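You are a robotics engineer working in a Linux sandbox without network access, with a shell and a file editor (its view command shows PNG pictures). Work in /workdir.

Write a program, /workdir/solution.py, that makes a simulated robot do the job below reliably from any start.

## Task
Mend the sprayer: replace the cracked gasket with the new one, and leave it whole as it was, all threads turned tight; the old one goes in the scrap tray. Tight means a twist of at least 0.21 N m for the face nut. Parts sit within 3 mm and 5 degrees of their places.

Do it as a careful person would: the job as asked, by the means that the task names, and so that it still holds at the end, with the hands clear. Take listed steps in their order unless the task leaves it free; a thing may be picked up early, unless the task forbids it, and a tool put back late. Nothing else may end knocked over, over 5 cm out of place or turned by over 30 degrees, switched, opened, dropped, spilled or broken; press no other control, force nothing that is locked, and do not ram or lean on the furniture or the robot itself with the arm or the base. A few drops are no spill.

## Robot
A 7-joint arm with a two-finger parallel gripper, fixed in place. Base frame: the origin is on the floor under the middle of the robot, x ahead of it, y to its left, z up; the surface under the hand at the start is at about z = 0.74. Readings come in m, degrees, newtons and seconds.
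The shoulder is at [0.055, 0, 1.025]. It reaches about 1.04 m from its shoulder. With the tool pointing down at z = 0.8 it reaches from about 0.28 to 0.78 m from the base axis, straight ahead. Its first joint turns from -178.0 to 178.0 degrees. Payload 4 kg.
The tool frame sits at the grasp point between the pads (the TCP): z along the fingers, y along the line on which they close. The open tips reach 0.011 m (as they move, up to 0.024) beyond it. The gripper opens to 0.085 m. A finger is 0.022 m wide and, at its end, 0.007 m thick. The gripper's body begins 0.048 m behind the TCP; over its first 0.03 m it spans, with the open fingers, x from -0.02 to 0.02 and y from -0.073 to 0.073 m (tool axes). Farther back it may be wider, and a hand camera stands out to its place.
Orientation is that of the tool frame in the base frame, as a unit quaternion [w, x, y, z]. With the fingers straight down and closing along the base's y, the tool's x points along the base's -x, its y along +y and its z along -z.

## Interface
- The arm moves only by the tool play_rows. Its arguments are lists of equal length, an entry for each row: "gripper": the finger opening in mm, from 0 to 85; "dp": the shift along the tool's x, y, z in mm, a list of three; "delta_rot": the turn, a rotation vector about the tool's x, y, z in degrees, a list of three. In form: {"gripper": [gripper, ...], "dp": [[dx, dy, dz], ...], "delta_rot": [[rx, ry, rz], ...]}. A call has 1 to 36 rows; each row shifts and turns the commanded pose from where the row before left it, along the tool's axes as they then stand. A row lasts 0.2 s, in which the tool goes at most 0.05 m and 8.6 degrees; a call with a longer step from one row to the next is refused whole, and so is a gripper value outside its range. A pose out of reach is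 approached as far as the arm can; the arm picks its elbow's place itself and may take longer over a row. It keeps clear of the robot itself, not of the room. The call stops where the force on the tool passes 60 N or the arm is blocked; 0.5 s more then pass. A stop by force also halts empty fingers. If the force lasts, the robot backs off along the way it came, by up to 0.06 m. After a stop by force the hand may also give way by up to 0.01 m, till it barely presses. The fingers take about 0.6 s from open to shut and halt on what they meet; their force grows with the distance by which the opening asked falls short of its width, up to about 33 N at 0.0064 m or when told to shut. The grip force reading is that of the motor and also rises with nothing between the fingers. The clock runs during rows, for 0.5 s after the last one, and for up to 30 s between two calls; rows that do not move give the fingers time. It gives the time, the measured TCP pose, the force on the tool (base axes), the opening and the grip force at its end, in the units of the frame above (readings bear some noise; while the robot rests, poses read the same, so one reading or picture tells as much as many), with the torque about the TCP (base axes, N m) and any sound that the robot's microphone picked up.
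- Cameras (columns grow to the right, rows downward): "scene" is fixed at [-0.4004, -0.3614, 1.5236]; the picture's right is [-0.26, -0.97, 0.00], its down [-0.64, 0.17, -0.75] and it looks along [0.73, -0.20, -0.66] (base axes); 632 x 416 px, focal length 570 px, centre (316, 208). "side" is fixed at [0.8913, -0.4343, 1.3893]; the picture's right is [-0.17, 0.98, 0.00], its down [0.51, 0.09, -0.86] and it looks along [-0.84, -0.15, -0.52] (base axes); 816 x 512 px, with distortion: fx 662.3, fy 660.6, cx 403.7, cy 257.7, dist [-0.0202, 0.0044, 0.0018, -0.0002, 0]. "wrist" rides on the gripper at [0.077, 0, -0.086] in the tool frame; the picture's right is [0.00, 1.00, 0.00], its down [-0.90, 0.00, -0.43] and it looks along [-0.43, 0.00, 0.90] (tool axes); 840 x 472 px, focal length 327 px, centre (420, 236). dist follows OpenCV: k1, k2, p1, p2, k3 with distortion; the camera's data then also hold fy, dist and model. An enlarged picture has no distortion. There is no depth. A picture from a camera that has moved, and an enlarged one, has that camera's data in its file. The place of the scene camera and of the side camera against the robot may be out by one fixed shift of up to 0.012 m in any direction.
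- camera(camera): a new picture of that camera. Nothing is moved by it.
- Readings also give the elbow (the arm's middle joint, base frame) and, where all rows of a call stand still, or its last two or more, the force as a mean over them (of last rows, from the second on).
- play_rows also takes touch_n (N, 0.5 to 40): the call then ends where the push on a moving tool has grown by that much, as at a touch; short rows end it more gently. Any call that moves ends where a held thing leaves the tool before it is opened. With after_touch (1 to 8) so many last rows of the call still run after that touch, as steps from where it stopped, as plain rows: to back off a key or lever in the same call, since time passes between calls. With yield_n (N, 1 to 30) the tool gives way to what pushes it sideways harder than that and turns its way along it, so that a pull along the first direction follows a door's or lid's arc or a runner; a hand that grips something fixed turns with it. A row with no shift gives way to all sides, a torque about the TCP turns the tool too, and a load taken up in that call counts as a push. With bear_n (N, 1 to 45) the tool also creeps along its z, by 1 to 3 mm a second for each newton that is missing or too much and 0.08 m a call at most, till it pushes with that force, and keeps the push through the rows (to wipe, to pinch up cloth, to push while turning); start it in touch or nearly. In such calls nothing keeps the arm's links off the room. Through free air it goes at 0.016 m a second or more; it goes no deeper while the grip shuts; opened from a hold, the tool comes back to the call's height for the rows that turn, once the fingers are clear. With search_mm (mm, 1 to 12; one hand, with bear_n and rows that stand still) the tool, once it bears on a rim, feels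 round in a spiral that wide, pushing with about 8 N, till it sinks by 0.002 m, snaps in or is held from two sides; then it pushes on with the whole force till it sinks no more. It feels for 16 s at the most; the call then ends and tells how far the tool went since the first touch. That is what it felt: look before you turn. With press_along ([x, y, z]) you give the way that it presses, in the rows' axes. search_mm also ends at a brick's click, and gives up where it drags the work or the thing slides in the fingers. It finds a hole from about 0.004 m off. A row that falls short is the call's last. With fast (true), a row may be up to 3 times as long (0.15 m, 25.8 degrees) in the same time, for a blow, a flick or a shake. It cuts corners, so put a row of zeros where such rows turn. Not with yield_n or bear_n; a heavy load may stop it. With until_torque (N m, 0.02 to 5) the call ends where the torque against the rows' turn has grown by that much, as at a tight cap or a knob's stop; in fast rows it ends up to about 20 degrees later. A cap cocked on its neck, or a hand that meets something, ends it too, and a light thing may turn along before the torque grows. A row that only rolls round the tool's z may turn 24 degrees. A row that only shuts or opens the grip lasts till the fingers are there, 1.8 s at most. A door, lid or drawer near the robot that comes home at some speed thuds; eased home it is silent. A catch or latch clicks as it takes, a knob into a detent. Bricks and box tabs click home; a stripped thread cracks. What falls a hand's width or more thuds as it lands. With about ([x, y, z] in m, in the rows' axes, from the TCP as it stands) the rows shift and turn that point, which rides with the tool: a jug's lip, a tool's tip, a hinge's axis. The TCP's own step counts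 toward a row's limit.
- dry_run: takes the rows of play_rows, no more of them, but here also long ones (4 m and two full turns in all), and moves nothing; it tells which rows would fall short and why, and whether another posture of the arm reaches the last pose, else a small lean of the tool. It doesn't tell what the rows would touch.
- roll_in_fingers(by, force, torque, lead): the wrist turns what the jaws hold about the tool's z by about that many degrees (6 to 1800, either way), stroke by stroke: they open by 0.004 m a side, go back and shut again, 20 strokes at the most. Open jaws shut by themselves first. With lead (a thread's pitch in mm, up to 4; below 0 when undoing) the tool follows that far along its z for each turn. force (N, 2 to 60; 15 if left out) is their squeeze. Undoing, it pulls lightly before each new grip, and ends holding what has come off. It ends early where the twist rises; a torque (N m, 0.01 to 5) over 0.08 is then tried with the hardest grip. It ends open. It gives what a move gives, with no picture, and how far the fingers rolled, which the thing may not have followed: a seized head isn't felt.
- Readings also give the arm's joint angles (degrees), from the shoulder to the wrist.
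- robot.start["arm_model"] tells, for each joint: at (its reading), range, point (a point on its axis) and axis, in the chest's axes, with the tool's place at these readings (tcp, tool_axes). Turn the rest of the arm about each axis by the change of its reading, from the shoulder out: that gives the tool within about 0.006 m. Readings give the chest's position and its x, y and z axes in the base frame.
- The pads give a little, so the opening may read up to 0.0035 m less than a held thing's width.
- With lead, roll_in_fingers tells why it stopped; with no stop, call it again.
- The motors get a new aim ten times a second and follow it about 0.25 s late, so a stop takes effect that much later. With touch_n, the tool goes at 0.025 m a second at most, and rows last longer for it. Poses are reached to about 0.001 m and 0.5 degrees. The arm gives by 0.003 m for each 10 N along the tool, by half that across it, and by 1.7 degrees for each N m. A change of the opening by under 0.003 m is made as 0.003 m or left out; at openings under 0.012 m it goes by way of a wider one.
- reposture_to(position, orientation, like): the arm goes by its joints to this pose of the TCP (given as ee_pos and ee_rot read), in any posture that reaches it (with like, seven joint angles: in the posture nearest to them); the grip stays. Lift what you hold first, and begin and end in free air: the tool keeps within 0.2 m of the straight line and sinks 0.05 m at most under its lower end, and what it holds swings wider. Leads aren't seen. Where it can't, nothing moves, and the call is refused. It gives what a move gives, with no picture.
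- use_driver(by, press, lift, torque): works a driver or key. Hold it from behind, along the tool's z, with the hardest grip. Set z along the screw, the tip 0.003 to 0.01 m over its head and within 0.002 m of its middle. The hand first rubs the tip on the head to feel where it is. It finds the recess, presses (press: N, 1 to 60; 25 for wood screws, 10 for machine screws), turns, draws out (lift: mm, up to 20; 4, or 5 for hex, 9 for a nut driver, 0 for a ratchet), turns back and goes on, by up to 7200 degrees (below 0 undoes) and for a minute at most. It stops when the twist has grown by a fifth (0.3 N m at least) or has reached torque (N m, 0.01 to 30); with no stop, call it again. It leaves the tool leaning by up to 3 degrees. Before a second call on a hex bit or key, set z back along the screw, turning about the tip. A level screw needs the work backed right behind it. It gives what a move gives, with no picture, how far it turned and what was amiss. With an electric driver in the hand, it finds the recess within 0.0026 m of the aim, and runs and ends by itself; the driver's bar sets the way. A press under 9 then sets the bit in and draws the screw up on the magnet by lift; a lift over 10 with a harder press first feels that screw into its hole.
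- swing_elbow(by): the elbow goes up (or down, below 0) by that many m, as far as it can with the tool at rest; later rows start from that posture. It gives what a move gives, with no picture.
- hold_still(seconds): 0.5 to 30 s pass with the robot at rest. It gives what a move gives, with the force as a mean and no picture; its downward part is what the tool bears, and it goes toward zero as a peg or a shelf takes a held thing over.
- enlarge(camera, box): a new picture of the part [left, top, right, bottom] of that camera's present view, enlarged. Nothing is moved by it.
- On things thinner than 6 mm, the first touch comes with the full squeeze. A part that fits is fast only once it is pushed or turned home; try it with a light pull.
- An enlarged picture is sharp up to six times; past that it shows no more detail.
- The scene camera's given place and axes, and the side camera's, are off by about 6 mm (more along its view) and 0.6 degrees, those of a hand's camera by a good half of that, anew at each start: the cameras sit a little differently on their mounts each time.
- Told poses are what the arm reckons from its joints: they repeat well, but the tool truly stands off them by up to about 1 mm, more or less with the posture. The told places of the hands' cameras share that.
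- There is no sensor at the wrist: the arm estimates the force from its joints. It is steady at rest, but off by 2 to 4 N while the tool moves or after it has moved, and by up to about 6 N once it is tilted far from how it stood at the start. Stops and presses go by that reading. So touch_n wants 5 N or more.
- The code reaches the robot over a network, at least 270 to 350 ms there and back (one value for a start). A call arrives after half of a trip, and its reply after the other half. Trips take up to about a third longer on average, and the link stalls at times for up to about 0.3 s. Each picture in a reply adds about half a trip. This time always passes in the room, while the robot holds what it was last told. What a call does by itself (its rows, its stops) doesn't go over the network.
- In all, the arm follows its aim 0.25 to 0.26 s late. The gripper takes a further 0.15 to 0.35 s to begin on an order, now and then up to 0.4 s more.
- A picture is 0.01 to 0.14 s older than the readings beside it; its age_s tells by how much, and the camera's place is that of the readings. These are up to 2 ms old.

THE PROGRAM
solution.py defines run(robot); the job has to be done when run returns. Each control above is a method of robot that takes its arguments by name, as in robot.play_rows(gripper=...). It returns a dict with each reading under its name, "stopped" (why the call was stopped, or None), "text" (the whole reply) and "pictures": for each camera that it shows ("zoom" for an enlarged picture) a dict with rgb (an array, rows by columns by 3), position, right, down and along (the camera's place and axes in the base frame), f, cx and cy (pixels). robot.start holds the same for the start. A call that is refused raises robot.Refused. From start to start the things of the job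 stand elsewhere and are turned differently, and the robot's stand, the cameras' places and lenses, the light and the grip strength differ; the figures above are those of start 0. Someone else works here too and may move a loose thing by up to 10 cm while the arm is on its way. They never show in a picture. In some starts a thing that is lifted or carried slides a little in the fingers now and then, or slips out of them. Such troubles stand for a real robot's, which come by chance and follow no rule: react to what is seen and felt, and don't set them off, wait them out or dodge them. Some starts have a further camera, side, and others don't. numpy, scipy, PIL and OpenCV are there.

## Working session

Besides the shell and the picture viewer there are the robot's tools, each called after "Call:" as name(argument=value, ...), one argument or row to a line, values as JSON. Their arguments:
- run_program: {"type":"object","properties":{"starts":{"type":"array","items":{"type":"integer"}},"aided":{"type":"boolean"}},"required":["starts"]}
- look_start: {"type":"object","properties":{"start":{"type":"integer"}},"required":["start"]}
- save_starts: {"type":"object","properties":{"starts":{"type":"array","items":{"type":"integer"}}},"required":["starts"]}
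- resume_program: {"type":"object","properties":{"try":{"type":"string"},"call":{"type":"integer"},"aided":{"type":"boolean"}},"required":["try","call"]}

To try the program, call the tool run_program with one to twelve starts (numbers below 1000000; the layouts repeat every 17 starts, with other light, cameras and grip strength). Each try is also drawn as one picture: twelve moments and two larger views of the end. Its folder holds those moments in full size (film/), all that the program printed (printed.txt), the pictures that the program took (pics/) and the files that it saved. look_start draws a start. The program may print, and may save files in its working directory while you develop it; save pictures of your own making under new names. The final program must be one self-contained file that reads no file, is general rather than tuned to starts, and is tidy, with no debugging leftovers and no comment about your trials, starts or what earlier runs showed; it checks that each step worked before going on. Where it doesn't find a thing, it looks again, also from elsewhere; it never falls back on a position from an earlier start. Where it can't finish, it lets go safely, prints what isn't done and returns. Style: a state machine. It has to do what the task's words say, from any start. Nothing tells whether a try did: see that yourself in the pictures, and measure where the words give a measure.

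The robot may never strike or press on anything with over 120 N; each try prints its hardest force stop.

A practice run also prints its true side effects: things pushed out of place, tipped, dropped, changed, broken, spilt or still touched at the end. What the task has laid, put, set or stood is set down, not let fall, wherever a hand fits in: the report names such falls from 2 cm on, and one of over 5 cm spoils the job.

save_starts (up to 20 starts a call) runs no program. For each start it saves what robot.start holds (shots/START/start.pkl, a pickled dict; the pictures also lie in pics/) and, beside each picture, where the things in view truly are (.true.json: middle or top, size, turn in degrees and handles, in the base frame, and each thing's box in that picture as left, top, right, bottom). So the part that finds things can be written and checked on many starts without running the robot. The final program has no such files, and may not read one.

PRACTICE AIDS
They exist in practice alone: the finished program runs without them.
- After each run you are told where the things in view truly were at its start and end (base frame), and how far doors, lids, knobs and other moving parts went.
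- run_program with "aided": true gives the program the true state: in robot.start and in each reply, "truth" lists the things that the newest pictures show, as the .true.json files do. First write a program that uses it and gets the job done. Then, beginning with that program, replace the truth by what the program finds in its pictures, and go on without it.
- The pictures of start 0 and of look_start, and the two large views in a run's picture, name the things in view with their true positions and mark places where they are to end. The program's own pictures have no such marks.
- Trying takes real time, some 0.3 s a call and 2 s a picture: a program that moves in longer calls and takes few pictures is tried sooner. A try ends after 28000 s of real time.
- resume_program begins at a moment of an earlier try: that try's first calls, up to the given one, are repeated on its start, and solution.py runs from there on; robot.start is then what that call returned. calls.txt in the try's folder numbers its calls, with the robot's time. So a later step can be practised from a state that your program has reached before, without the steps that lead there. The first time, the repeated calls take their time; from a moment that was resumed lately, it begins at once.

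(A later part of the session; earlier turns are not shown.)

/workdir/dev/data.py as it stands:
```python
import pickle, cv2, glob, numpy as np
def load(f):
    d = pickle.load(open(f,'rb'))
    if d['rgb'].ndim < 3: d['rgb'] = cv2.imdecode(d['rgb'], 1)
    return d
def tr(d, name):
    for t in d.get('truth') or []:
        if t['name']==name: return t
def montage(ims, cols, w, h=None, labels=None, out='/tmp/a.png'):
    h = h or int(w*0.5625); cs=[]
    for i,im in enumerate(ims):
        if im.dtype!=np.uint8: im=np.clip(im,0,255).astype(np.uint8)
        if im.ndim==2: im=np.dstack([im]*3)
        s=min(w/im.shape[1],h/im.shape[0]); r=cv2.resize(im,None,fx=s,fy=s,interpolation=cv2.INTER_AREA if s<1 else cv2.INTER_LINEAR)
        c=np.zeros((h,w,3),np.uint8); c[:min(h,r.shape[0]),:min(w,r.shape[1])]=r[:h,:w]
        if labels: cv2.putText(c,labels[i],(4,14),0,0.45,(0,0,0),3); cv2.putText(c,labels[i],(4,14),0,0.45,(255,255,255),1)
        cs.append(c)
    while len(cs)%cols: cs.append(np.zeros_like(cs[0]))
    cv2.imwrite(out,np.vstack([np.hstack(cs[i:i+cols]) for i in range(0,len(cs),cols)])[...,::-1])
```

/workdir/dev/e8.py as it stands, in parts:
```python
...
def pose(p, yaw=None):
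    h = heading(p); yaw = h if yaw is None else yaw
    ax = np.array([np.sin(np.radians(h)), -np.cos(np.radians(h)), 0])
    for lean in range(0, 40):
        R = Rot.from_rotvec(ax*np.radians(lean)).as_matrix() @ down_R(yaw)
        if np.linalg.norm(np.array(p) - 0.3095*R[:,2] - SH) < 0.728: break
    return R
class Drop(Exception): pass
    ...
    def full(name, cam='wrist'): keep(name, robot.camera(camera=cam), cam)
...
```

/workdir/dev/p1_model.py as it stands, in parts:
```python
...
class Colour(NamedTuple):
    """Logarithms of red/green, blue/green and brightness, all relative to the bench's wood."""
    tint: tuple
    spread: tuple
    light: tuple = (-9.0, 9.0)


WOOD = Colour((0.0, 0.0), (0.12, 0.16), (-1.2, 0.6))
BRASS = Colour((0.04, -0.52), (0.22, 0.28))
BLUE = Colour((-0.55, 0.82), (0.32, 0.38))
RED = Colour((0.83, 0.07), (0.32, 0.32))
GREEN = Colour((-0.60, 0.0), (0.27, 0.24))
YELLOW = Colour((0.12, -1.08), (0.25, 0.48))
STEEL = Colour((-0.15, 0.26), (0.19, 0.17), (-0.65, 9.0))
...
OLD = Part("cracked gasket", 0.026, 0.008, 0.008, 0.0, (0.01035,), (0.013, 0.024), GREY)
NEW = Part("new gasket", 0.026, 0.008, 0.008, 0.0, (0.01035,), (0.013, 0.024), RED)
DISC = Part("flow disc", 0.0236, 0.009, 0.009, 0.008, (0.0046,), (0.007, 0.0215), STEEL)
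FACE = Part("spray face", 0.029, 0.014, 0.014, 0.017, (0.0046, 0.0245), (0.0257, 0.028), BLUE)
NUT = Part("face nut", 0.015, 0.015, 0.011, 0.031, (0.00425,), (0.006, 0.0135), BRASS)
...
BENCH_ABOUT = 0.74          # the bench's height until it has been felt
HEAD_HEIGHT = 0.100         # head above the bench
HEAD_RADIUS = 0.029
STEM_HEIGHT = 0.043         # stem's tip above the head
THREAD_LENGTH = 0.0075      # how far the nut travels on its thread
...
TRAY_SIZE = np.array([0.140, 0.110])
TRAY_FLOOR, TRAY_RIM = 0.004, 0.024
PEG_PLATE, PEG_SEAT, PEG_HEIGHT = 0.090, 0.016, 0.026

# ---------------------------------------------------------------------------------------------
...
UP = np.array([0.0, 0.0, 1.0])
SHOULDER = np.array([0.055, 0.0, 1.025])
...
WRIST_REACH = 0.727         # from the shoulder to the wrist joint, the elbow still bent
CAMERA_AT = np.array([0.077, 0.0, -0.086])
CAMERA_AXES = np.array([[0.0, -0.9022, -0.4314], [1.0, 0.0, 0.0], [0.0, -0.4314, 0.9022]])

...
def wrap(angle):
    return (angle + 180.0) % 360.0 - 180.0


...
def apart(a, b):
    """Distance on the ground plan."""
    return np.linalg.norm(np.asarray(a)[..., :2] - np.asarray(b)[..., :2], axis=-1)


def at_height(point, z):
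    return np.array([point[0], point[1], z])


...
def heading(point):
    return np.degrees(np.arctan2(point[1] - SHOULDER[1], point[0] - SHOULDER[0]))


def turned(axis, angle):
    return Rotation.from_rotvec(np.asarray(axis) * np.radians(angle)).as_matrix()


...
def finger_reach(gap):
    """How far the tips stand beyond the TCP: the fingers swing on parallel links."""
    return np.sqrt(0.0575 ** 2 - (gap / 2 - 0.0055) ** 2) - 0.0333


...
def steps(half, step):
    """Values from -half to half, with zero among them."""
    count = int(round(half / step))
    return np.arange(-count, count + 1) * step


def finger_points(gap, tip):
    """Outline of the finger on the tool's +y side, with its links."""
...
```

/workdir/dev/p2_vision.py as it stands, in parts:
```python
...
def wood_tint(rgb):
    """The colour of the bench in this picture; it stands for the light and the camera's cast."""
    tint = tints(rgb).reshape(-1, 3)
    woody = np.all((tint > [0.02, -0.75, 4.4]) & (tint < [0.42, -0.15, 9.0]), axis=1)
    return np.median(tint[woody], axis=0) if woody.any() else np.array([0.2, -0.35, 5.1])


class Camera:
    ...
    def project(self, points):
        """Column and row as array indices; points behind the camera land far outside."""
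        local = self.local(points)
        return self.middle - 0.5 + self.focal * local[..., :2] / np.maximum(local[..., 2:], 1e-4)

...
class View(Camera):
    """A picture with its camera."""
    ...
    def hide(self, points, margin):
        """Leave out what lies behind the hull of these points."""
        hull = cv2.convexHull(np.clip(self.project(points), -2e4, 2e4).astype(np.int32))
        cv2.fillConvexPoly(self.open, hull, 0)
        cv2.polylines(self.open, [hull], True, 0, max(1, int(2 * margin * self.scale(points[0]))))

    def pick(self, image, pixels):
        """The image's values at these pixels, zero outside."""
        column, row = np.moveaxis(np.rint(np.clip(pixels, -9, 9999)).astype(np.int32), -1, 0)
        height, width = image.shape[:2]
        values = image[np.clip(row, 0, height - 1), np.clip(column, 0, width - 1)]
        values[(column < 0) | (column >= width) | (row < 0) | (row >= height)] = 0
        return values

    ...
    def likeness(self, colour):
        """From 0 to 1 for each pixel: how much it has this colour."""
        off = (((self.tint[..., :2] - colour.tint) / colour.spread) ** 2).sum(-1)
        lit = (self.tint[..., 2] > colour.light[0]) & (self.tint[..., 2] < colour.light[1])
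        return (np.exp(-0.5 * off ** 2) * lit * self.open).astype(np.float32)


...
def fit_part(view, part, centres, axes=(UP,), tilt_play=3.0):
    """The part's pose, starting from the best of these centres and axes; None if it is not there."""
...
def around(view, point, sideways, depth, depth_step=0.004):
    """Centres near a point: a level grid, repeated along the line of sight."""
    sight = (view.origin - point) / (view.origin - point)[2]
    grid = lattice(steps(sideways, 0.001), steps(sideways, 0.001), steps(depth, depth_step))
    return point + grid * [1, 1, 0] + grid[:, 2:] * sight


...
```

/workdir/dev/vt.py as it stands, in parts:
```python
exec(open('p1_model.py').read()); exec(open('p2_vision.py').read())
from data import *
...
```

```bash
cd /workdir/dev && cat > m3.py <<'E'
from data import *
for s in (2,3):
    print(s)
    for f in sorted(glob.glob(f'../runs/009_start{s}/*.pkl'))[:14]:
        d=load(f); o=d['R'].T@(np.array(d['position'])-d['p'])-[0.0768,0,-0.0856]
        print(f.split('/')[-1], (o*1e3).round(2), (d['R']@o*1e3).round(2), (d['R'].T@d['along']).round(4))
E
python m3.py; python vt.py v 2>&1 | tr ';' '\n' | grep -i "held3\|mount" | cut -c1-70
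```

```text
2
01_survey.pkl [ 0.01 -0.28  0.36] [ 0.27  0.07 -0.36] [-0.4325 -0.0015  0.9016]
02_cal0.pkl [-0.06 -0.62 -0.02] [0.57 0.25 0.02] [-4.315e-01 -8.000e-04  9.021e-01]
03_cal1.pkl [-0.51 -0.07 -0.31] [0.49 0.17 0.31] [-0.4302  0.002   0.9028]
04_cal2.pkl [-0.96  0.01  0.38] [ 0.85  0.46 -0.38] [-0.4309  0.0013  0.9024]
05_cal3.pkl [-0.55 -0.51 -0.56] [0.32 0.68 0.56] [-4.297e-01 -8.000e-04  9.030e-01]
06_cal4.pkl [ 0.32 -0.18  0.34] [ 0.29  0.22 -0.34] [-0.4316 -0.0029  0.902 ]
07_cal5.pkl [ 0.94 -0.47 -0.2 ] [0.87 0.59 0.2 ] [-0.4308 -0.0012  0.9025]
08_nut_held0.pkl [-0.39 -0.33  0.09] [ 0.2   0.48 -0.09] [-4.311e-01 -4.000e-04  9.023e-01]
09_nut_held1.pkl [-0.55 -0.75  0.29] [ 0.59  0.72 -0.29] [-4.317e-01  7.000e-04  9.020e-01]
10_nut_table.pkl [-0.02 -0.73  0.41] [ 0.7   0.21 -0.41] [-4.315e-01  8.000e-04  9.022e-01]
11_face_stem.pkl [-0.76 -0.29 -0.07] [0.05 0.81 0.07] [-0.4288 -0.0018  0.9035]
12_face_held0.pkl [-0.1  -0.41  0.53] [ 0.37  0.22 -0.53] [-0.433  -0.0013  0.9014]
13_face_held1.pkl [-0.32 -0.68  0.06] [ 0.46  0.59 -0.06] [-0.4334 -0.0014  0.9012]
14_face_table.pkl [ 0.54 -0.28 -0.19] [ 0.49 -0.35  0.19] [-4.308e-01 -6.000e-04  9.024e-01]
3
01_survey.pkl [-0.59  0.3   0.21] [-0.53  0.41 -0.21] [-4.301e-01 -2.000e-04  9.029e-01]
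02_cal0.pkl [-0.31  0.14 -0.98] [-0.26  0.22  0.98] [-4.289e-01  1.000e-04  9.034e-01]
03_cal1.pkl [0.96 0.56 0.14] [-1.1  -0.11 -0.15] [-4.293e-01  1.000e-04  9.032e-01]
04_cal2.pkl [ 0.39  0.15 -0.25] [-0.4  -0.11  0.25] [-4.288e-01  6.000e-04  9.034e-01]
05_cal3.pkl [-0.23  0.42 -0.18] [-0.47  0.03  0.19] [-0.4306 -0.0016  0.9026]
06_cal4.pkl [-0.48 -0.48  0.04] [-0.59  0.34 -0.04] [-4.313e-01  8.000e-04  9.022e-01]
07_cal5.pkl [-0.81 -0.23  0.01] [-0.84  0.   -0.01] [-0.4295 -0.0011  0.9031]
08_nut_held0.pkl [-0.39  0.72  0.03] [-0.82  0.04 -0.03] [-4.301e-01 -5.000e-04  9.028e-01]
09_nut_held1.pkl [-0.17  0.48 -0.31] [-0.49 -0.14  0.31] [-4.314e-01 -4.000e-04  9.022e-01]
10_nut_table.pkl [-0.35  0.24 -0.12] [-0.4   0.15  0.12] [-4.294e-01  8.000e-04  9.031e-01]
11_face_stem.pkl [-0.29  0.78  0.58] [-0.83 -0.07 -0.58] [-0.4306  0.0023  0.9025]
12_face_held0.pkl [-0.01  0.5   0.22] [-0.46 -0.21 -0.21] [-0.4306 -0.0015  0.9027]
13_face_held1.pkl [-0.81  0.46 -0.04] [-0.88  0.31  0.04] [-4.318e-01 -1.000e-04  9.020e-01]
14_face_table.pkl [-0.08  0.52 -0.86] [-0.44 -0.28  0.86] [-4.307e-01 -2.000e-04  9.026e-01]
1 mount [-2.1  1.2  0.1] [-0.12 -0.05 -0.02] err [0.68 1.06 0.5 ] rms 
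 new_held3 e0.89 c1.00 t1.4 [0.3, 2.0, -0.4] y-0.7
 disc_held3 e0.88 c0.99 t0.5 [0.8, 1.0, 0.3] y-0.7
 face_held3 e0.96 c0.99 t0.4 [0.9, 1.0, -0.4] y-0.1
 nut_held3 e0.99 c0.96 t0.5 [1.0, 1.4, -0.8] y-0.5
2 mount [-2.7 -0.4 -1.2] [-0.15 -0.42 -0.1 ] err [1.05 0.75 0.5 ] rms 
 new_held3 e0.91 c1.00 t1.5 [0.6, 0.9, -0.5] y-0.8
 disc_held3 e0.91 c0.99 t0.3 [0.8, 0.6, -0.6] y-0.3
 face_held3 e0.95 c0.97 t0.2 [0.7, 0.7, -0.7] y-0.4
 nut_held3 e0.98 c0.98 t0.2 [1.0, 0.8, -0.6] y-1.1
3 mount [-0.1  1.5 -0.5] [ 0.11 -0.13 -0.05] err [-1.47 -0.37  0.5 ] r
 new_held3 e0.86 c1.00 t1.0 [-1.4, -0.6, 0.1] y0.5
 disc_held3 e0.90 c0.99 t0.3 [-1.4, -0.5, -0.5] y0.3
 face_held3 e0.96 c1.00 t0.7 [-1.6, 0.1, -0.8] y1.0
 nut_held3 e1.00 c0.95 t0.7 [-1.2, -0.1, -0.4] y1.0
5 mount [-0.9  0.9 -2.2] [ 0.26 -0.14 -0.04] err [1.04 0.77 0.5 ] rms 
11 mount [-2.1 -0.2  0.8] [0.73 0.39 0.17] err [ 0.8 -0.5  0.5] rms 0.
 new_held3 e0.99 c1.00 t1.2 [0.6, 0.3, -0.3] y-1.7
 disc_held3 e0.94 c0.99 t0.6 [-0.1, -0.4, -0.5] y-1.4
 face_held3 e0.99 c0.99 t0.4 [-0.1, 0.2, -0.1] y-0.5
 nut_held3 e0.96 c1.00 t0.5 [0.4, 0.4, -0.7] y-0.1
13 mount [ 0.3 -1.9  0.2] [0.21 0.04 0.05] err [0.05 0.73 0.5 ] rms 0.
```

```bash
cd /workdir/dev && cat > m3.py <<'E'
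exec(open('ov.py').read().split("if __name__=='__main__':\n    ims")[0])
A=[];b=[];al=[]
SS=[1,2,3,5,11,13]
for i,s in enumerate(SS):
    for f in sorted(glob.glob(f'../runs/009_start{s}/*.pkl')):
        d=load(f); M=np.zeros((3,3+2*6)); M[:,:3]=d['R']; M[:2,3+2*i:5+2*i]=np.eye(2); A.append(M); b.append(np.array(d['position'])-d['p']); al.append(d['R'].T@d['along'])
x=np.linalg.lstsq(np.vstack(A),np.concatenate(b),rcond=None)[0]; print((x*1e3).round(2), np.std((np.vstack(A)@x-np.concatenate(b)).reshape(-1,3),0)*1e3, np.mean(al,0))
ims=[];lab=[]
for s in SS:
    R=f'../runs/009_start{s}/'; wood=wood_tint(load(glob.glob(R+'*survey.pkl')[0])['rgb'])
    for f in sorted(glob.glob(R+'*_cal[0-5].pkl')):
        d=load(f); v=View(d,wood); c=np.array(tr(d,'face nut')['centre'])
        fits=[]; orig=refine_pose
        def refine_pose(*a,_o=orig): r=_o(*a); fits.append(r); return r
        p=fit_part(v,NUT,around(v,c,0.009,0.008),tilt_play=0.2); refine_pose=orig; bb=max(fits,key=lambda f:f.edges)
        t=np.median(v.pick(v.tint,v.project(rim(bb.pose.centre+UP*0.0075,UP,0.01,30)[0])),0)
        ims.append(d['rgb'][:,184:656]); lab.append(f'{s} e{bb.edges:.2f} c{bb.colour:.2f} {t.round(2)}')
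montage(ims,6,300,230,labels=lab)
E
python m3.py
```

```text
[ 66.42  -2.29 -93.75   1.03  -8.9    1.24  -9.33   2.18  -9.34 -56.82
  41.58   6.58  -7.95 -32.19 -22.29] [66.76152486 69.20873674 60.98015683] [-0.41548959  0.00254377  0.89655884]
```

View /tmp/a.png

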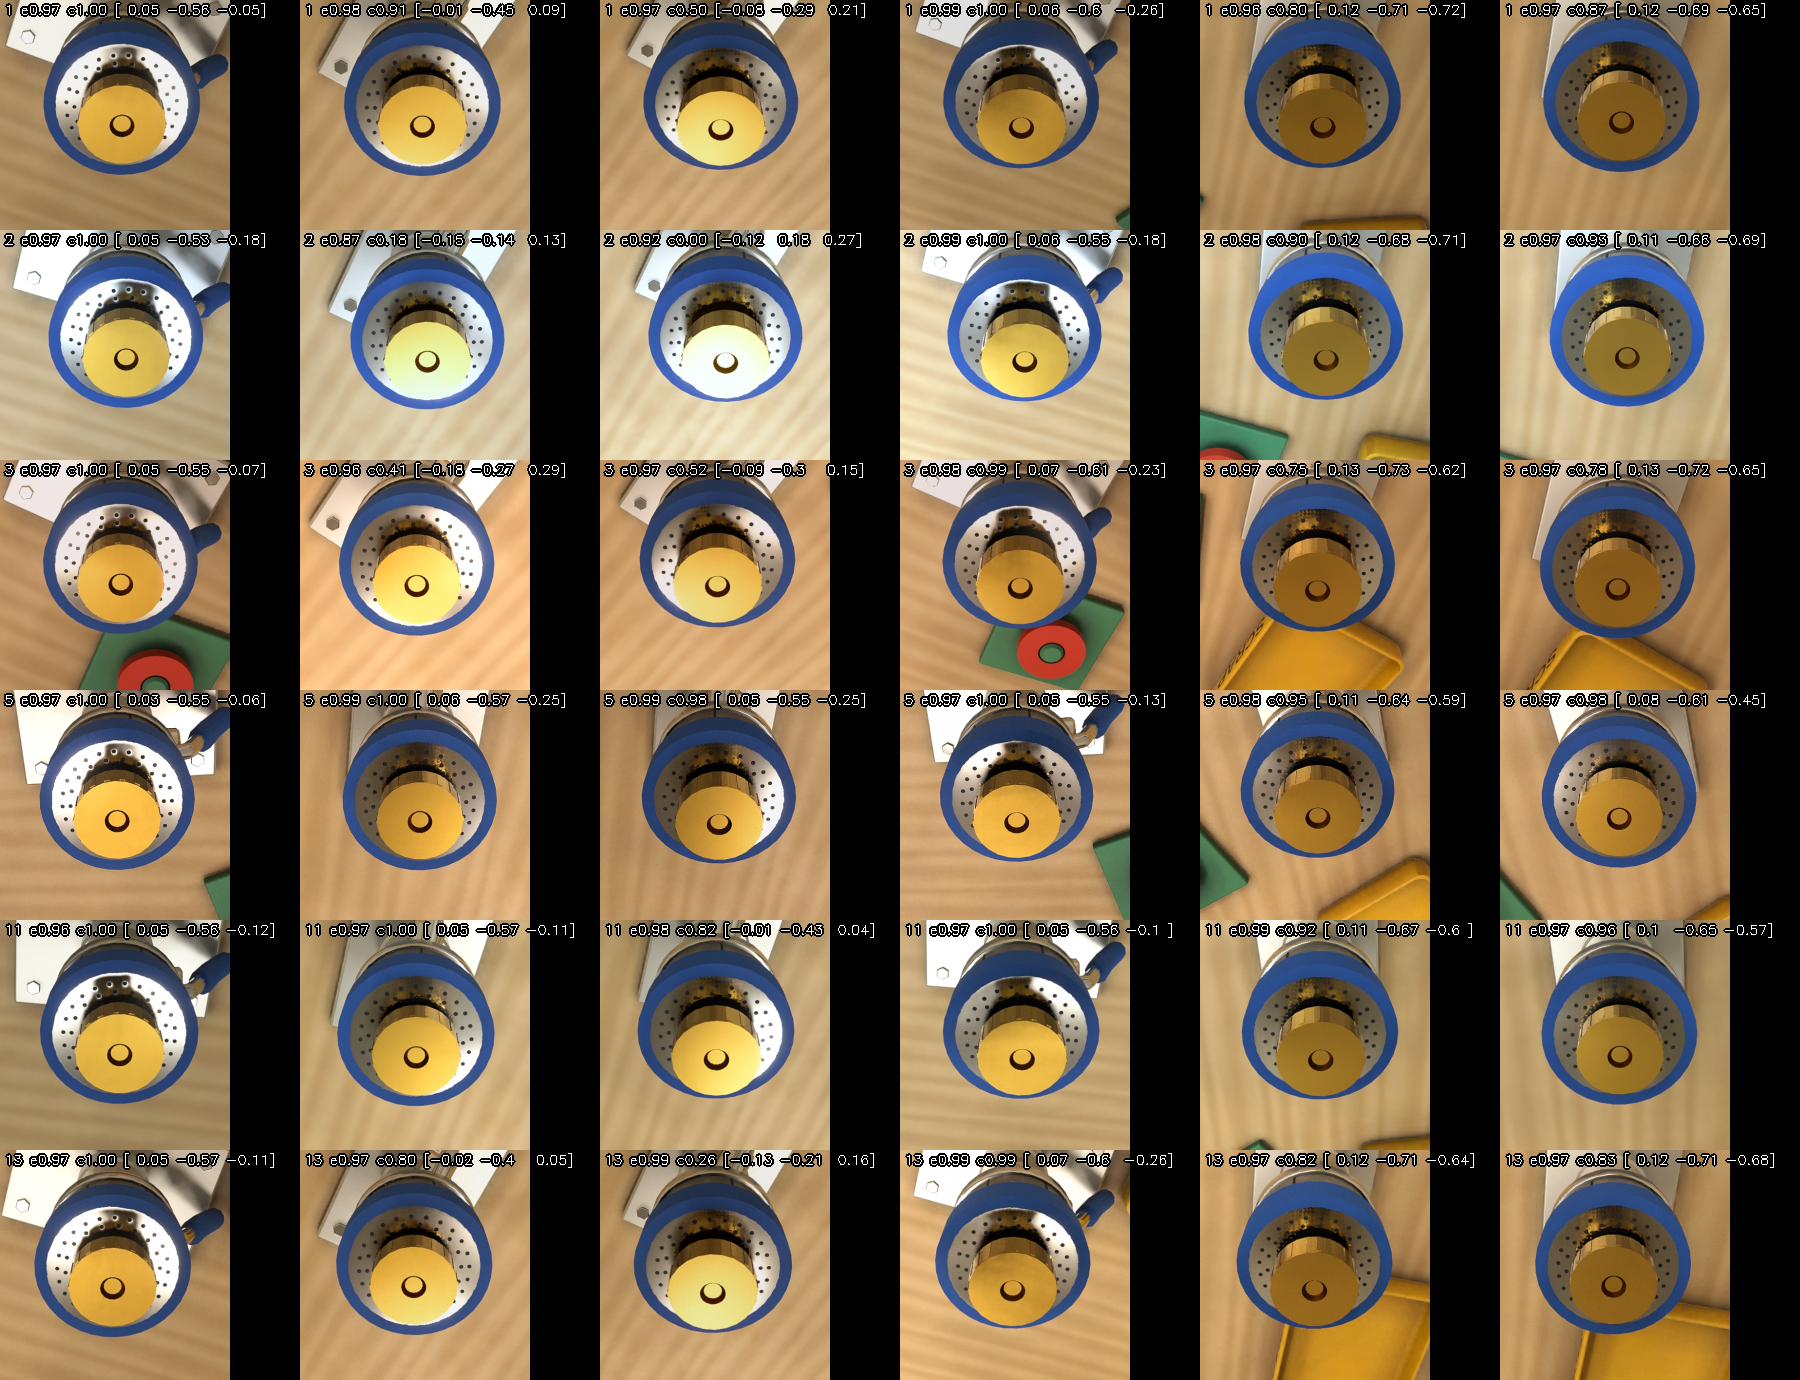

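```bash
cd /workdir/dev && cat > m3.py <<'E'
from data import *
A=[];b=[];al=[]
SS=[1,2,3,5,11,13]
for i,s in enumerate(SS):
    for f in sorted(glob.glob(f'../runs/009_start{s}/*.pkl')):
        if 'drops' in f: continue
        d=load(f); M=np.zeros((3,3+2*6)); M[:,:3]=d['R']; M[:2,3+2*i:5+2*i]=np.eye(2); A.append(M); b.append(np.array(d['position'])-d['p']); al.append(d['R'].T@d['along'])
x=np.linalg.lstsq(np.vstack(A),np.concatenate(b),rcond=None)[0]; print((x*1e3).round(2), np.std((np.vstack(A)@x-np.concatenate(b)).reshape(-1,3),0)*1e3, np.mean(al,0))
import pickle
from scipy.spatial.transform import Rotation as Rot
o=[]
for s in range(17):
    d=pickle.load(open(f'../shots/{s}/start.pkl','rb')); w=d['pictures']['wrist']
    q=d['ee_rot']; R=Rot.from_quat([*q[1:],q[0]]).as_matrix(); o.append(R.T@(np.array(w['position'])-d['ee_pos']))
print(np.mean(o,0),np.std(o,0))
E
python m3.py
```

```text
[ 7.678e+01 -1.000e-02 -8.544e+01 -4.000e-02  8.100e-01  4.700e-01
  4.000e-01 -5.600e-01  5.000e-02  4.600e-01 -5.400e-01  7.200e-01
 -5.000e-02  4.800e-01  5.000e-01] [0.28444277 0.27898911 0.5293425 ] [-4.31020276e-01 -2.08205655e-04  9.02350960e-01]
[ 7.67438235e-02  6.90505664e-05 -8.55099403e-02] [0.00049604 0.00044792 0.00017848]
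```

```bash
cd /workdir/dev && python - <<'E'
s=open('p1_model.py').read()
s=s.replace('''CAMERA_AT = np.array([0.077, 0.0, -0.086])
CAMERA_AXES = np.array([[0.0, -0.9022, -0.4314], [1.0, 0.0, 0.0], [0.0, -0.4314, 0.9022]])''','''CAMERA_AT = np.array([0.0768, 0.0, -0.0855])
CAMERA_AXES = np.array([[0.0, -0.9023, -0.4310], [1.0, 0.0, 0.0], [0.0, -0.4310, 0.9023]])''')
s=s.replace('''    light: tuple = (-9.0, 9.0)
''','''    light: tuple = (-9.0, 9.0)
    glare: float = 0.0   # how much a washed-out pixel counts as this colour
''')
s=s.replace("BRASS = Colour((0.04, -0.52), (0.22, 0.28))","BRASS = Colour((0.05, -0.56), (0.22, 0.28), glare=0.5)")
open('p1_model.py','w').write(s)
s=open('p2_vision.py').read()
s=s.replace('''        return (np.exp(-0.5 * off ** 2) * lit * self.open).astype(np.float32)
''','''        alike = np.maximum(np.exp(-0.5 * off ** 2) * lit, colour.glare * (self.tint[..., 2] > 0.1))
        return (alike * self.open).astype(np.float32)
''')
open('p2_vision.py','w').write(s)
E
cat > p3_bench.py <<'E'
# ---------------------------------------------------------------------------------------------
# The bench
# ---------------------------------------------------------------------------------------------

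CELL = 0.003
CELLS = np.dstack(np.meshgrid(steps(0.96, CELL), steps(0.96, CELL), indexing="ij")) + SHOULDER[:2]
RANGE = apart(CELLS, SHOULDER)


def plan_pixels(view, z):
    """Where each cell of the ground plan, raised to this height, falls in the picture."""
    return view.project(np.dstack([CELLS, np.full(RANGE.shape, z)]))


def distance_outside(mask):
    """For each cell of the mask, the distance to the nearest cell outside it."""
    return CELL * cv2.distanceTransform(mask.astype(np.uint8), cv2.DIST_L2, 5)


def sightings(view, part, z, count):
    """The likeliest middles of a part whose top lies near height z, by its colour alone."""
    plan = view.pick(view.likeness(part.colour), plan_pixels(view, z))
    radius = np.hypot(*np.meshgrid(*[steps(part.radius + 0.02, CELL)] * 2))
    band = (radius > part.band[0] - CELL / 2) & (radius < part.band[1] + CELL / 2)
    halo = (radius > part.radius + 0.008) & (radius < part.radius + 0.02)
    score = cv2.filter2D(plan, -1, band / band.sum() - halo / halo.sum()) * (RANGE > 0.25) * (RANGE < 0.92)
    found = []
    while len(found) < count and score.max() > 0.15:
        found.append(at_height(CELLS.reshape(-1, 2)[score.argmax()], z - part.thick / 2))
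        score[apart(CELLS, found[-1]) < part.radius + 0.005] = 0
    return found


class Tray(NamedTuple):
    centre: np.ndarray
    yaw: float   # heading of its long sides

    def margin(self, points):
        """How far these points lie inside the rim; below zero outside."""
        local = (np.asarray(points)[..., :2] - self.centre[:2]) @ turned(UP, self.yaw)[:2, :2]
        return (TRAY_SIZE / 2 - np.abs(local)).min(-1)


def find_tray(view, bench_z):
    """The yellow patch of the tray's size, or None."""
    plan = view.pick(view.likeness(YELLOW), plan_pixels(view, bench_z + TRAY_RIM * 0.8)) > 0.3
    plan = cv2.morphologyEx(plan.astype(np.uint8), cv2.MORPH_OPEN, np.ones((3, 3), np.uint8))
    for outline in cv2.findContours(plan, cv2.RETR_EXTERNAL, cv2.CHAIN_APPROX_SIMPLE)[0]:
        centre, size, yaw = cv2.minAreaRect(CELLS[outline[:, 0, 1], outline[:, 0, 0]].astype(np.float32))
        if np.all(np.abs(np.sort(size)[::-1] - TRAY_SIZE) < 0.018):
            return Tray(at_height(centre, bench_z + TRAY_FLOOR), yaw + 90.0 * (size[0] < size[1]))
    return None


class Bench:
    """What is known of the bench: its height, its bare wood and the things that stand on it."""

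    def __init__(self):
        self.z = BENCH_ABOUT
        self.bare = np.zeros(RANGE.shape, bool)
        self.stem = None
        self.tray = None

    @property
    def head(self):
        return self.z + HEAD_HEIGHT

    @property
    def tip(self):
        return self.head + STEM_HEIGHT

    def seat(self, part):
        """The middle of a part that sits in its place on the stem."""
        return at_height(self.stem, self.head + part.seat + part.thick / 2)

    def on_stem(self, part, centre):
        return apart(centre, self.stem) < part.circles[0] and centre[2] > self.head

    def update(self, view):
        pixels = plan_pixels(view, self.z)
        seen = (view.pick(view.open, pixels) > 0) & (apart(CELLS, view.origin) < 2 * (view.origin[2] - self.z))
        wood = cv2.medianBlur((view.likeness(WOOD) > 0.1).astype(np.uint8), 5)
        self.bare[seen] = view.pick(wood, pixels)[seen] > 0
        self.tray = find_tray(view, self.z) or self.tray

    def free_places(self, gasket):
        """A cost for setting a part down on each cell: near the sprayer, but clear of all things."""
        room, away = distance_outside(self.bare), apart(CELLS, self.stem)
        cost = away + 3 * np.maximum(0.085 - room, 0) + 3 * np.maximum(0.14 - away, 0)
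        cost += 2 * np.maximum(RANGE - apart(self.stem, SHOULDER), 0)
        for end in (gasket, self.tray and self.tray.centre):
            if end is not None:
                lane = np.min([apart(CELLS, point) for point in np.linspace(self.stem, end, 6)], axis=0)
                cost += 2 * np.maximum(0.1 - lane, 0)
        return np.where((room > 0.055) & (away > 0.11) & (RANGE > 0.38) & (RANGE < 0.7), cost, np.inf)

    def heights(self, part, centre):
        """A generous outline of all that stands on the bench except this part, cell by cell."""
        large = distance_outside(distance_outside(~self.bare) < 0.08) < 0.08
        height = np.minimum(1.5 * distance_outside(large), 0.3)
        clutter = ~self.bare & (apart(CELLS, centre) > part.radius + 0.008)
        if self.tray:
            margin = self.tray.margin(CELLS)
            clutter &= margin < 0
            height = np.maximum(height, TRAY_RIM * (np.abs(margin - 0.002) < 0.007))
        height = np.maximum(height, 0.015 * clutter)
        for radius, top in SPRAYER_OUTLINE:
            height = np.maximum(height, top * (apart(CELLS, self.stem) < radius))
        return self.z + height


def cell_of(points):
    index = np.rint((np.asarray(points)[..., :2] - CELLS[0, 0]) / CELL).astype(int)
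    return tuple(np.moveaxis(np.clip(index, 0, len(CELLS) - 1), -1, 0))


E
python - <<'E'
s=open('/workdir/dev/p1_model.py').read()
s=s.replace("HEAD_RADIUS = 0.029\n","")
s=s.replace("PEG_PLATE, PEG_SEAT, PEG_HEIGHT = 0.090, 0.016, 0.026\n","SPRAYER_OUTLINE = ((0.068, 0.085), (0.033, 0.115), (0.010, 0.143))   # radius, height: lever, head, stem\n")
s=s.replace("GREEN = Colour((-0.60, 0.0), (0.27, 0.24))\n","")
open('/workdir/dev/p1_model.py','w').write(s)
E
cat > bt.py <<'E'
for n in ('p1_model','p2_vision','p3_bench'): exec(open(n+'.py').read())
from data import *
import json,time
def mkview(d, wood, mount=np.zeros(6)):
    v=View(d,wood,mount); f=finger_points(d['gap'],finger_reach(d['gap']))
    for s in (1,-1): v.hide(d['p']+(f*[1,s,1])@d['R'].T,0.001)
    return v
if __name__=='__main__':
  for s in range(17):
    d=pickle.load(open(f'../shots/{s}/start.pkl','rb')); T=json.load(open(glob.glob(f'../shots/{s}/**/*scene*.true.json',recursive=True)[0]))
    T=T if isinstance(T,list) else T.get('things'); c=np.array([t for t in T if t['name']=='spray face'][0]['centre']); o=[]
    for k in ('scene','side','wrist'):
        p=d['pictures'][k]; v=View(p,wood_tint(p['rgb']))
        o.append(k+str([(int(apart(q,c)*1000),int(wrap(heading(q)-heading(c)))) for q in sightings(v,FACE,0.871,3)]))
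    print(s,*o)
  ims=[];lab=[]
  for s in [1,2,3,5,11,13]:
    R=f'../runs/009_start{s}/'; wood=wood_tint(load(glob.glob(R+'*survey.pkl')[0])['rgb']); B=Bench()
    for f in sorted(glob.glob(R+'*.pkl')):
        if not any(w in f for w in ('survey','far','over')): continue
        d=load(f); v=mkview(d,wood); t0=time.time(); B.update(v); tt=tr(d,'scrap tray') or tr(d,'scrap'); ft=find_tray(v,0.74); o=[]
        for part in (NEW,DISC,FACE,NUT,OLD):
            t=tr(d,part.name)
            if t: o.append(part.name[:4]+str([int(apart(q,t['centre'])*1000) for q in sightings(v,part,t['centre'][2]+part.thick/2,4)]))
        print(s,f.split('/')[-1][3:-4], ft and tt and (int(apart(ft.centre,tt.get('centre',tt.get('top')))*1000), int(ft.yaw-tt['yaw'])%180), *o)
        if 'survey' in f or 'disc_far' in f or 'over' in f:
            ims+= [np.where((v.likeness(WOOD)>0.1)[...,None],d['rgb']//2+[0,60,0],d['rgb']*(0.3+0.7*v.open[...,None]))]; lab+=[f[12:]]
  montage(ims,4,460,labels=lab)
E
python bt.py
```

```text
0 scene[(22, -1), (152, -13), (151, -11)] side[(3, 0), (47, 4), (237, -4)] wrist[(253, -18), (229, -9), (303, -22)]
1 scene[(1, 0), (116, -9), (117, -6)] side[(10, 0), (54, 4), (46, 0)] wrist[(9, 0), (211, -14), (241, -7)]
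2 scene[(48, 4), (16, 0), (236, 11)] side[(10, 0), (310, -12), (40, 3)] wrist[(267, -5), (294, -8), (155, -13)]
3 scene[(15, 0), (127, -6), (119, -9)] side[(12, 0), (59, 4), (205, -7)] wrist[(5, 0), (54, 0), (90, 0)]
4 scene[(34, 1), (70, 2), (236, -13)] side[(8, 0), (56, 3), (239, -9)] wrist[(287, -22), (7, 0), (54, 1)]
5 scene[(12, 0), (158, -13), (162, -12)] side[(10, 0), (37, 2), (233, -4)] wrist[(10, 0), (267, -16), (134, -10)]
6 scene[(61, -1), (245, -21), (91, -4)] side[(3, 0), (355, -17), (225, 0)] wrist[(6, 0), (154, -10), (102, -6)]
7 scene[(32, -1), (392, -32), (9, 0)] side[(9, 0), (58, 3), (60, 0)] wrist[(301, -23), (241, -10), (328, -26)]
8 scene[(7, 0), (49, 4), (291, -10)] side[(12, -1), (131, -11), (129, -9)] wrist[(15, 0), (74, -4), (115, -7)]
9 scene[(15, 0), (154, -14), (153, -13)] side[(8, 0), (51, 3), (271, 1)] wrist[(3, 0), (51, 0), (90, 0)]
10 scene[(15, 1), (54, 4), (111, 3)] side[(23, -1), (186, -15), (190, -14)] wrist[(26, -1), (56, -2)]
11 scene[(5, 0), (152, -13), (157, -12)] side[(5, 0), (51, 3), (228, 0)] wrist[(7, 0), (213, 0), (96, -2)]
12 scene[(16, -1), (23, 2)] side[(11, 0), (161, -13), (163, -13)] wrist[(165, -12), (151, -9)]
13 scene[(13, 0), (62, 4)] side[(14, 0), (145, -10), (149, -8)] wrist[(113, -7), (109, -3), (1, 0)]
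14 scene[(20, -1), (27, 1), (341, -32)] side[(9, 0), (43, 2), (268, -7)] wrist[(306, -21), (263, -11)]
15 scene[(7, 0), (139, -12), (145, -12)] side[(6, 0), (56, 3), (204, -6)] wrist[(12, 0), (56, 0), (94, 0)]
16 scene[(18, 0), (163, -10), (169, -7)] side[(7, 0), (251, 5), (310, -14)] wrist[]
1 survey (2, 0) new [3] spra[2, 50] face[3, 153, 218, 453] crac[527, 555, 632, 993]
1 tray_over None new [] flow[99, 128, 123, 72] spra[66, 58] face[310, 290, 254, 257] crac[3, 160, 163, 190]
1 new_far None new [3] flow[216, 780, 5, 90] spra[5] face[5, 115, 122, 85] crac[578, 551, 610, 519]
1 disc_far (4, 179) new [4, 34] flow[1, 217, 647, 151] spra[5, 142, 162, 55] face[255, 9, 304, 271] crac[1, 254, 456, 493]
1 face_far None new [8] flow[3, 60, 111, 26] spra[2] face[2, 149, 118, 232] crac[260, 277]
1 nut_far None new [] spra[55, 3] face[5, 260, 129, 332] crac[1, 233, 30, 512]
2 survey (5, 5) new [6] flow[941, 803, 520, 557] spra[6] face[6, 161, 203, 201] crac[561, 535, 982, 585]
2 tray_over None new [18, 51] flow[330, 134, 371, 163] spra[] face[316, 338, 269, 305] crac[1, 120, 115, 132]
2 new_far None new [3] flow[97, 945, 836, 12] spra[9, 160, 135, 60] face[184, 272, 472, 255] crac[216, 278, 336, 336]
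2 disc_far None new [0, 31] flow[2, 96, 290, 240] spra[3, 324] face[123, 246, 100, 192] crac[362, 262, 164, 238]
2 face_far None new [4] flow[3, 59, 112, 32] spra[3] face[2, 118, 149, 216] crac[255, 271]
2 nut_far None new [] flow[42, 476, 27, 478] spra[6, 55] face[2, 277, 253, 92] crac[248, 226]
3 survey (2, 0) new [2] spra[1, 51, 54] face[4, 110, 152, 85] crac[558, 526, 994, 544]
3 tray_over None new [] flow[229, 280, 223, 201] spra[178, 177, 211, 216] face[322, 238, 265, 256] crac[2, 109, 120, 118]
3 new_far (5, 0) new [2] flow[2, 187, 302, 741] spra[5, 249, 219] face[202, 311, 251, 123] crac[1]
3 disc_far None new [] flow[2, 667, 188, 300] spra[263, 228] face[2, 248, 370, 244] crac[8]
3 face_far None new [11] flow[2, 96, 194, 68] spra[3] face[2, 302, 88, 136] crac[194, 382, 142, 140]
3 nut_far (1, 0) new [] spra[1] face[219, 272, 99, 393] crac[2, 501, 89, 413]
5 survey None new [1] flow[784, 559, 593, 814] spra[3, 51] face[2, 121, 176, 198] crac[574, 1, 426, 596]
11 survey None new [4] flow[939, 971, 810, 541] spra[3] face[1, 207, 141, 184] crac[560, 539, 607, 978]
11 tray_over None new [] flow[372, 384, 409, 342] spra[] face[306, 335, 290, 348] crac[1, 122, 153]
11 new_far None new [3] flow[6, 106, 123, 168] spra[157, 7, 146, 51] face[3, 234, 272, 91] crac[224, 253, 317, 354]
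11 disc_far None new [3, 33, 34] flow[2, 97, 104, 102] spra[3] face[3, 91, 153, 140] crac[391, 266, 289]
11 face_far None new [5] flow[2, 71, 131, 27] spra[3] face[231, 175, 129, 130] crac[262, 293, 269, 229]
11 nut_far None new [] flow[39, 471, 28, 451] spra[1, 53] face[4, 120, 554, 107] crac[297, 287]
13 survey (11, 5) new [3] flow[986, 846, 959, 517] spra[3, 51, 54] face[3, 137, 140, 78] crac[564, 532, 465, 546]
```

View /tmp/a.png

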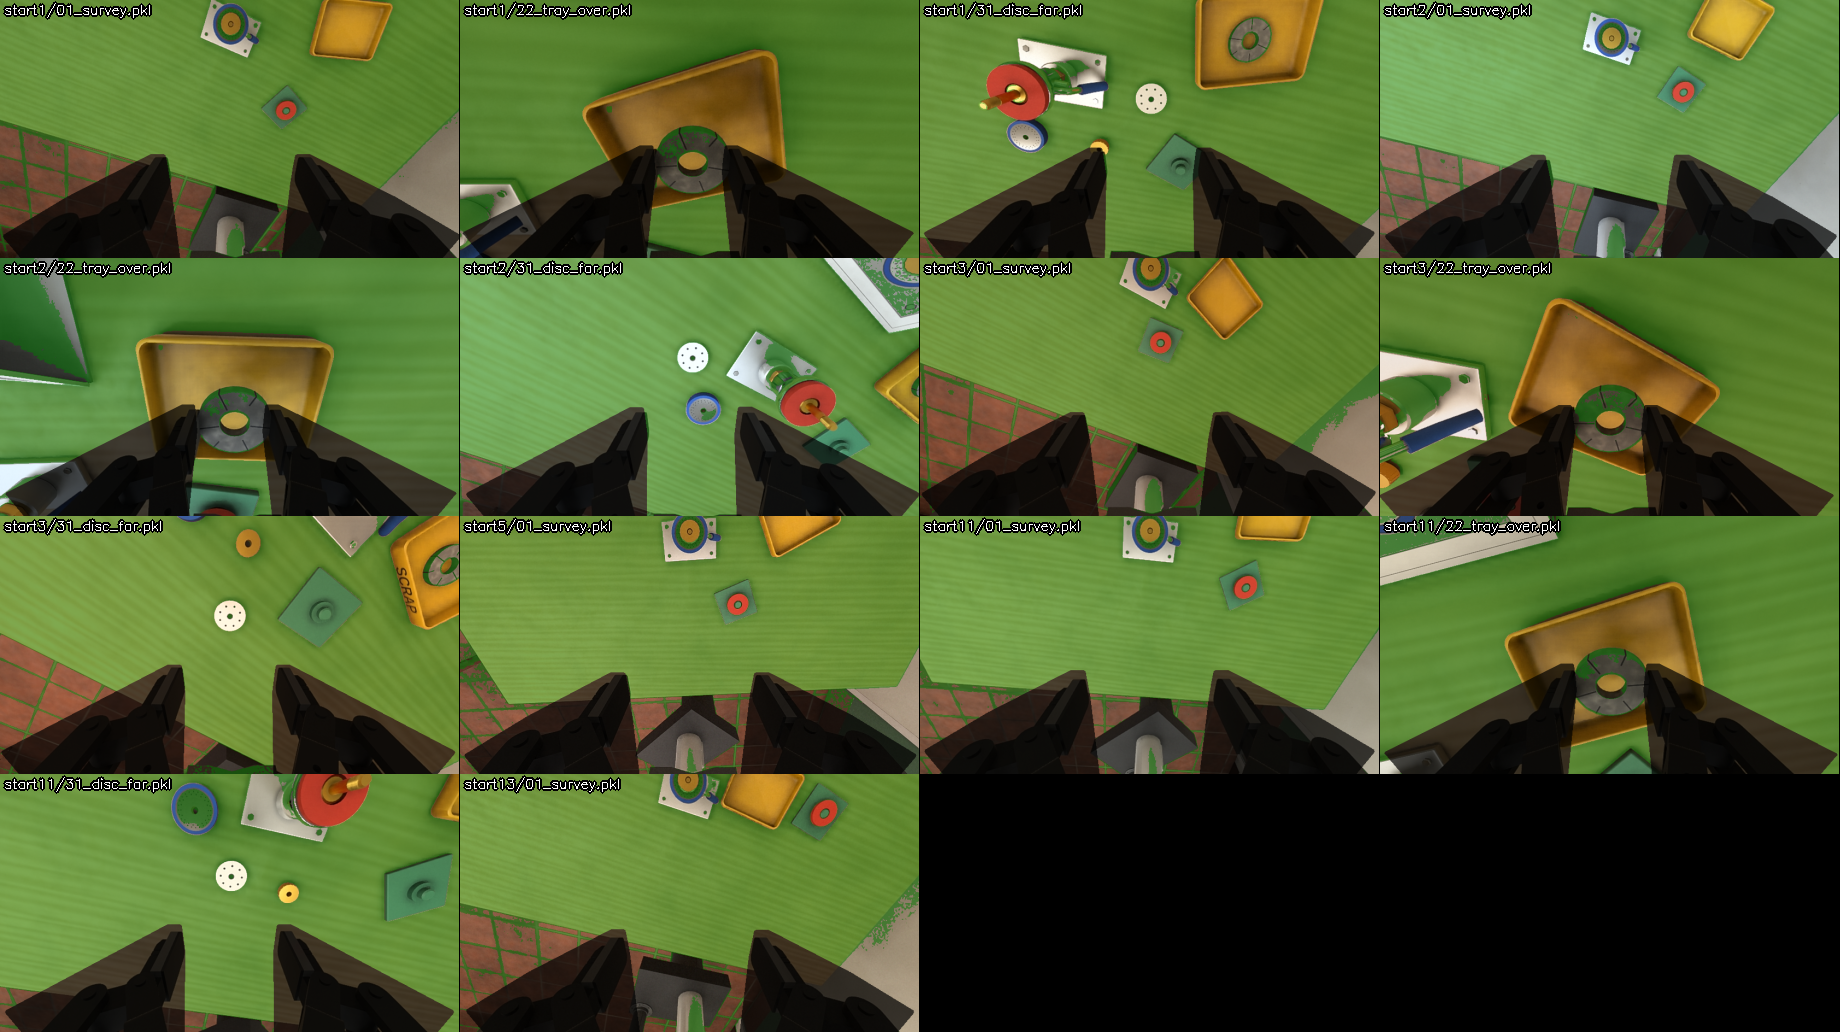

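```bash
cd /workdir/dev && python - <<'E'
s=open('p3_bench.py').read()
a=s.index('def find_tray'); b=s.index('class Bench')
s=s[:a]+'''def find_tray(view, bench_z):
    """The rectangle of the tray's size that fits the yellow in the picture best, or None."""
    yellow = np.where(view.likeness(YELLOW) > 0.3, 1.0, -1.0) * view.open
    plan = view.pick(yellow.astype(np.float32), plan_pixels(view, bench_z + 0.8 * TRAY_RIM))
    patch = np.dstack(np.meshgrid(*[steps(0.105, CELL)] * 2, indexing="ij"))
    best, tray = 0.45, None
    for yaw in range(0, 180, 5):
        margin = Tray(np.zeros(3), yaw).margin(patch)
        shape = np.sign(margin) * (margin > -0.012)
        score = cv2.filter2D(plan, -1, shape / np.abs(shape).sum()) * (RANGE < 0.92)
        if score.max() > best:
            centre = at_height(CELLS.reshape(-1, 2)[score.argmax()], bench_z + TRAY_FLOOR)
            best, tray = score.max(), Tray(centre, yaw)
    return tray


'''+s[b:]
s=s.replace("view.likeness(WOOD) > 0.1","view.likeness(WOOD) > 0.35")
s=s.replace('''        large = distance_outside(distance_outside(~self.bare) < 0.08) < 0.08
        height = np.minimum(1.5 * distance_outside(large), 0.3)
        clutter = ~self.bare & (apart(CELLS, centre) > part.radius + 0.008)
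        if self.tray:
            margin = self.tray.margin(CELLS)
            clutter &= margin < 0
            height = np.maximum(height, TRAY_RIM * (np.abs(margin - 0.002) < 0.007))
        height = np.maximum(height, 0.015 * clutter)
''','''        in_tray = self.tray.margin(CELLS) if self.tray else np.full(RANGE.shape, -1.0)
        clutter = ~self.bare & (in_tray < 0) & (apart(CELLS, centre) > part.radius + 0.008)
        large = distance_outside(distance_outside(clutter) < 0.08) < 0.08
        height = np.max([0.015 * clutter, TRAY_RIM * (np.abs(in_tray - 0.002) < 0.007),
                         np.minimum(1.5 * distance_outside(large), 0.3)], axis=0)
''')
s=s.replace('''        self.tray = find_tray(view, self.z) or self.tray
''','')
open('p3_bench.py','w').write(s)
E
python bt.py | tail -23 | cut -c1-40 | tr '\n' '|'
```

```text
1 disc_far (4, 3) new [4, 34] flow[1, 21|1 face_far None new [8] flow[3, 60, 111,|1 nut_far None new [] spra[55, 3] face[5|2 survey (8, 0) new [6] flow[941, 803, 5|2 tray_over None new [18, 51] flow[330, |2 new_far None new [3] flow[97, 945, 836|2 disc_far None new [0, 31] flow[2, 96, |2 face_far None new [4] flow[3, 59, 112,|2 nut_far None new [] flow[42, 476, 27, |3 survey (1, 2) new [2] spra[1, 51, 54] |3 tray_over None new [] flow[229, 280, 2|3 new_far (5, 2) new [2] flow[2, 187, 30|3 disc_far None new [] flow[2, 667, 188,|3 face_far None new [11] flow[2, 96, 194|3 nut_far (22, 92) new [] spra[1] face[2|5 survey (6, 179) new [1] flow[784, 559,|11 survey None new [4] flow[939, 971, 81|11 tray_over None new [] flow[372, 384, |11 new_far None new [3] flow[6, 106, 123|11 disc_far None new [3, 33, 34] flow[2,|11 face_far None new [5] flow[2, 71, 131|11 nut_far None new [] flow[39, 471, 28,|13 survey (5, 0) new [3] flow[986, 846, |
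```

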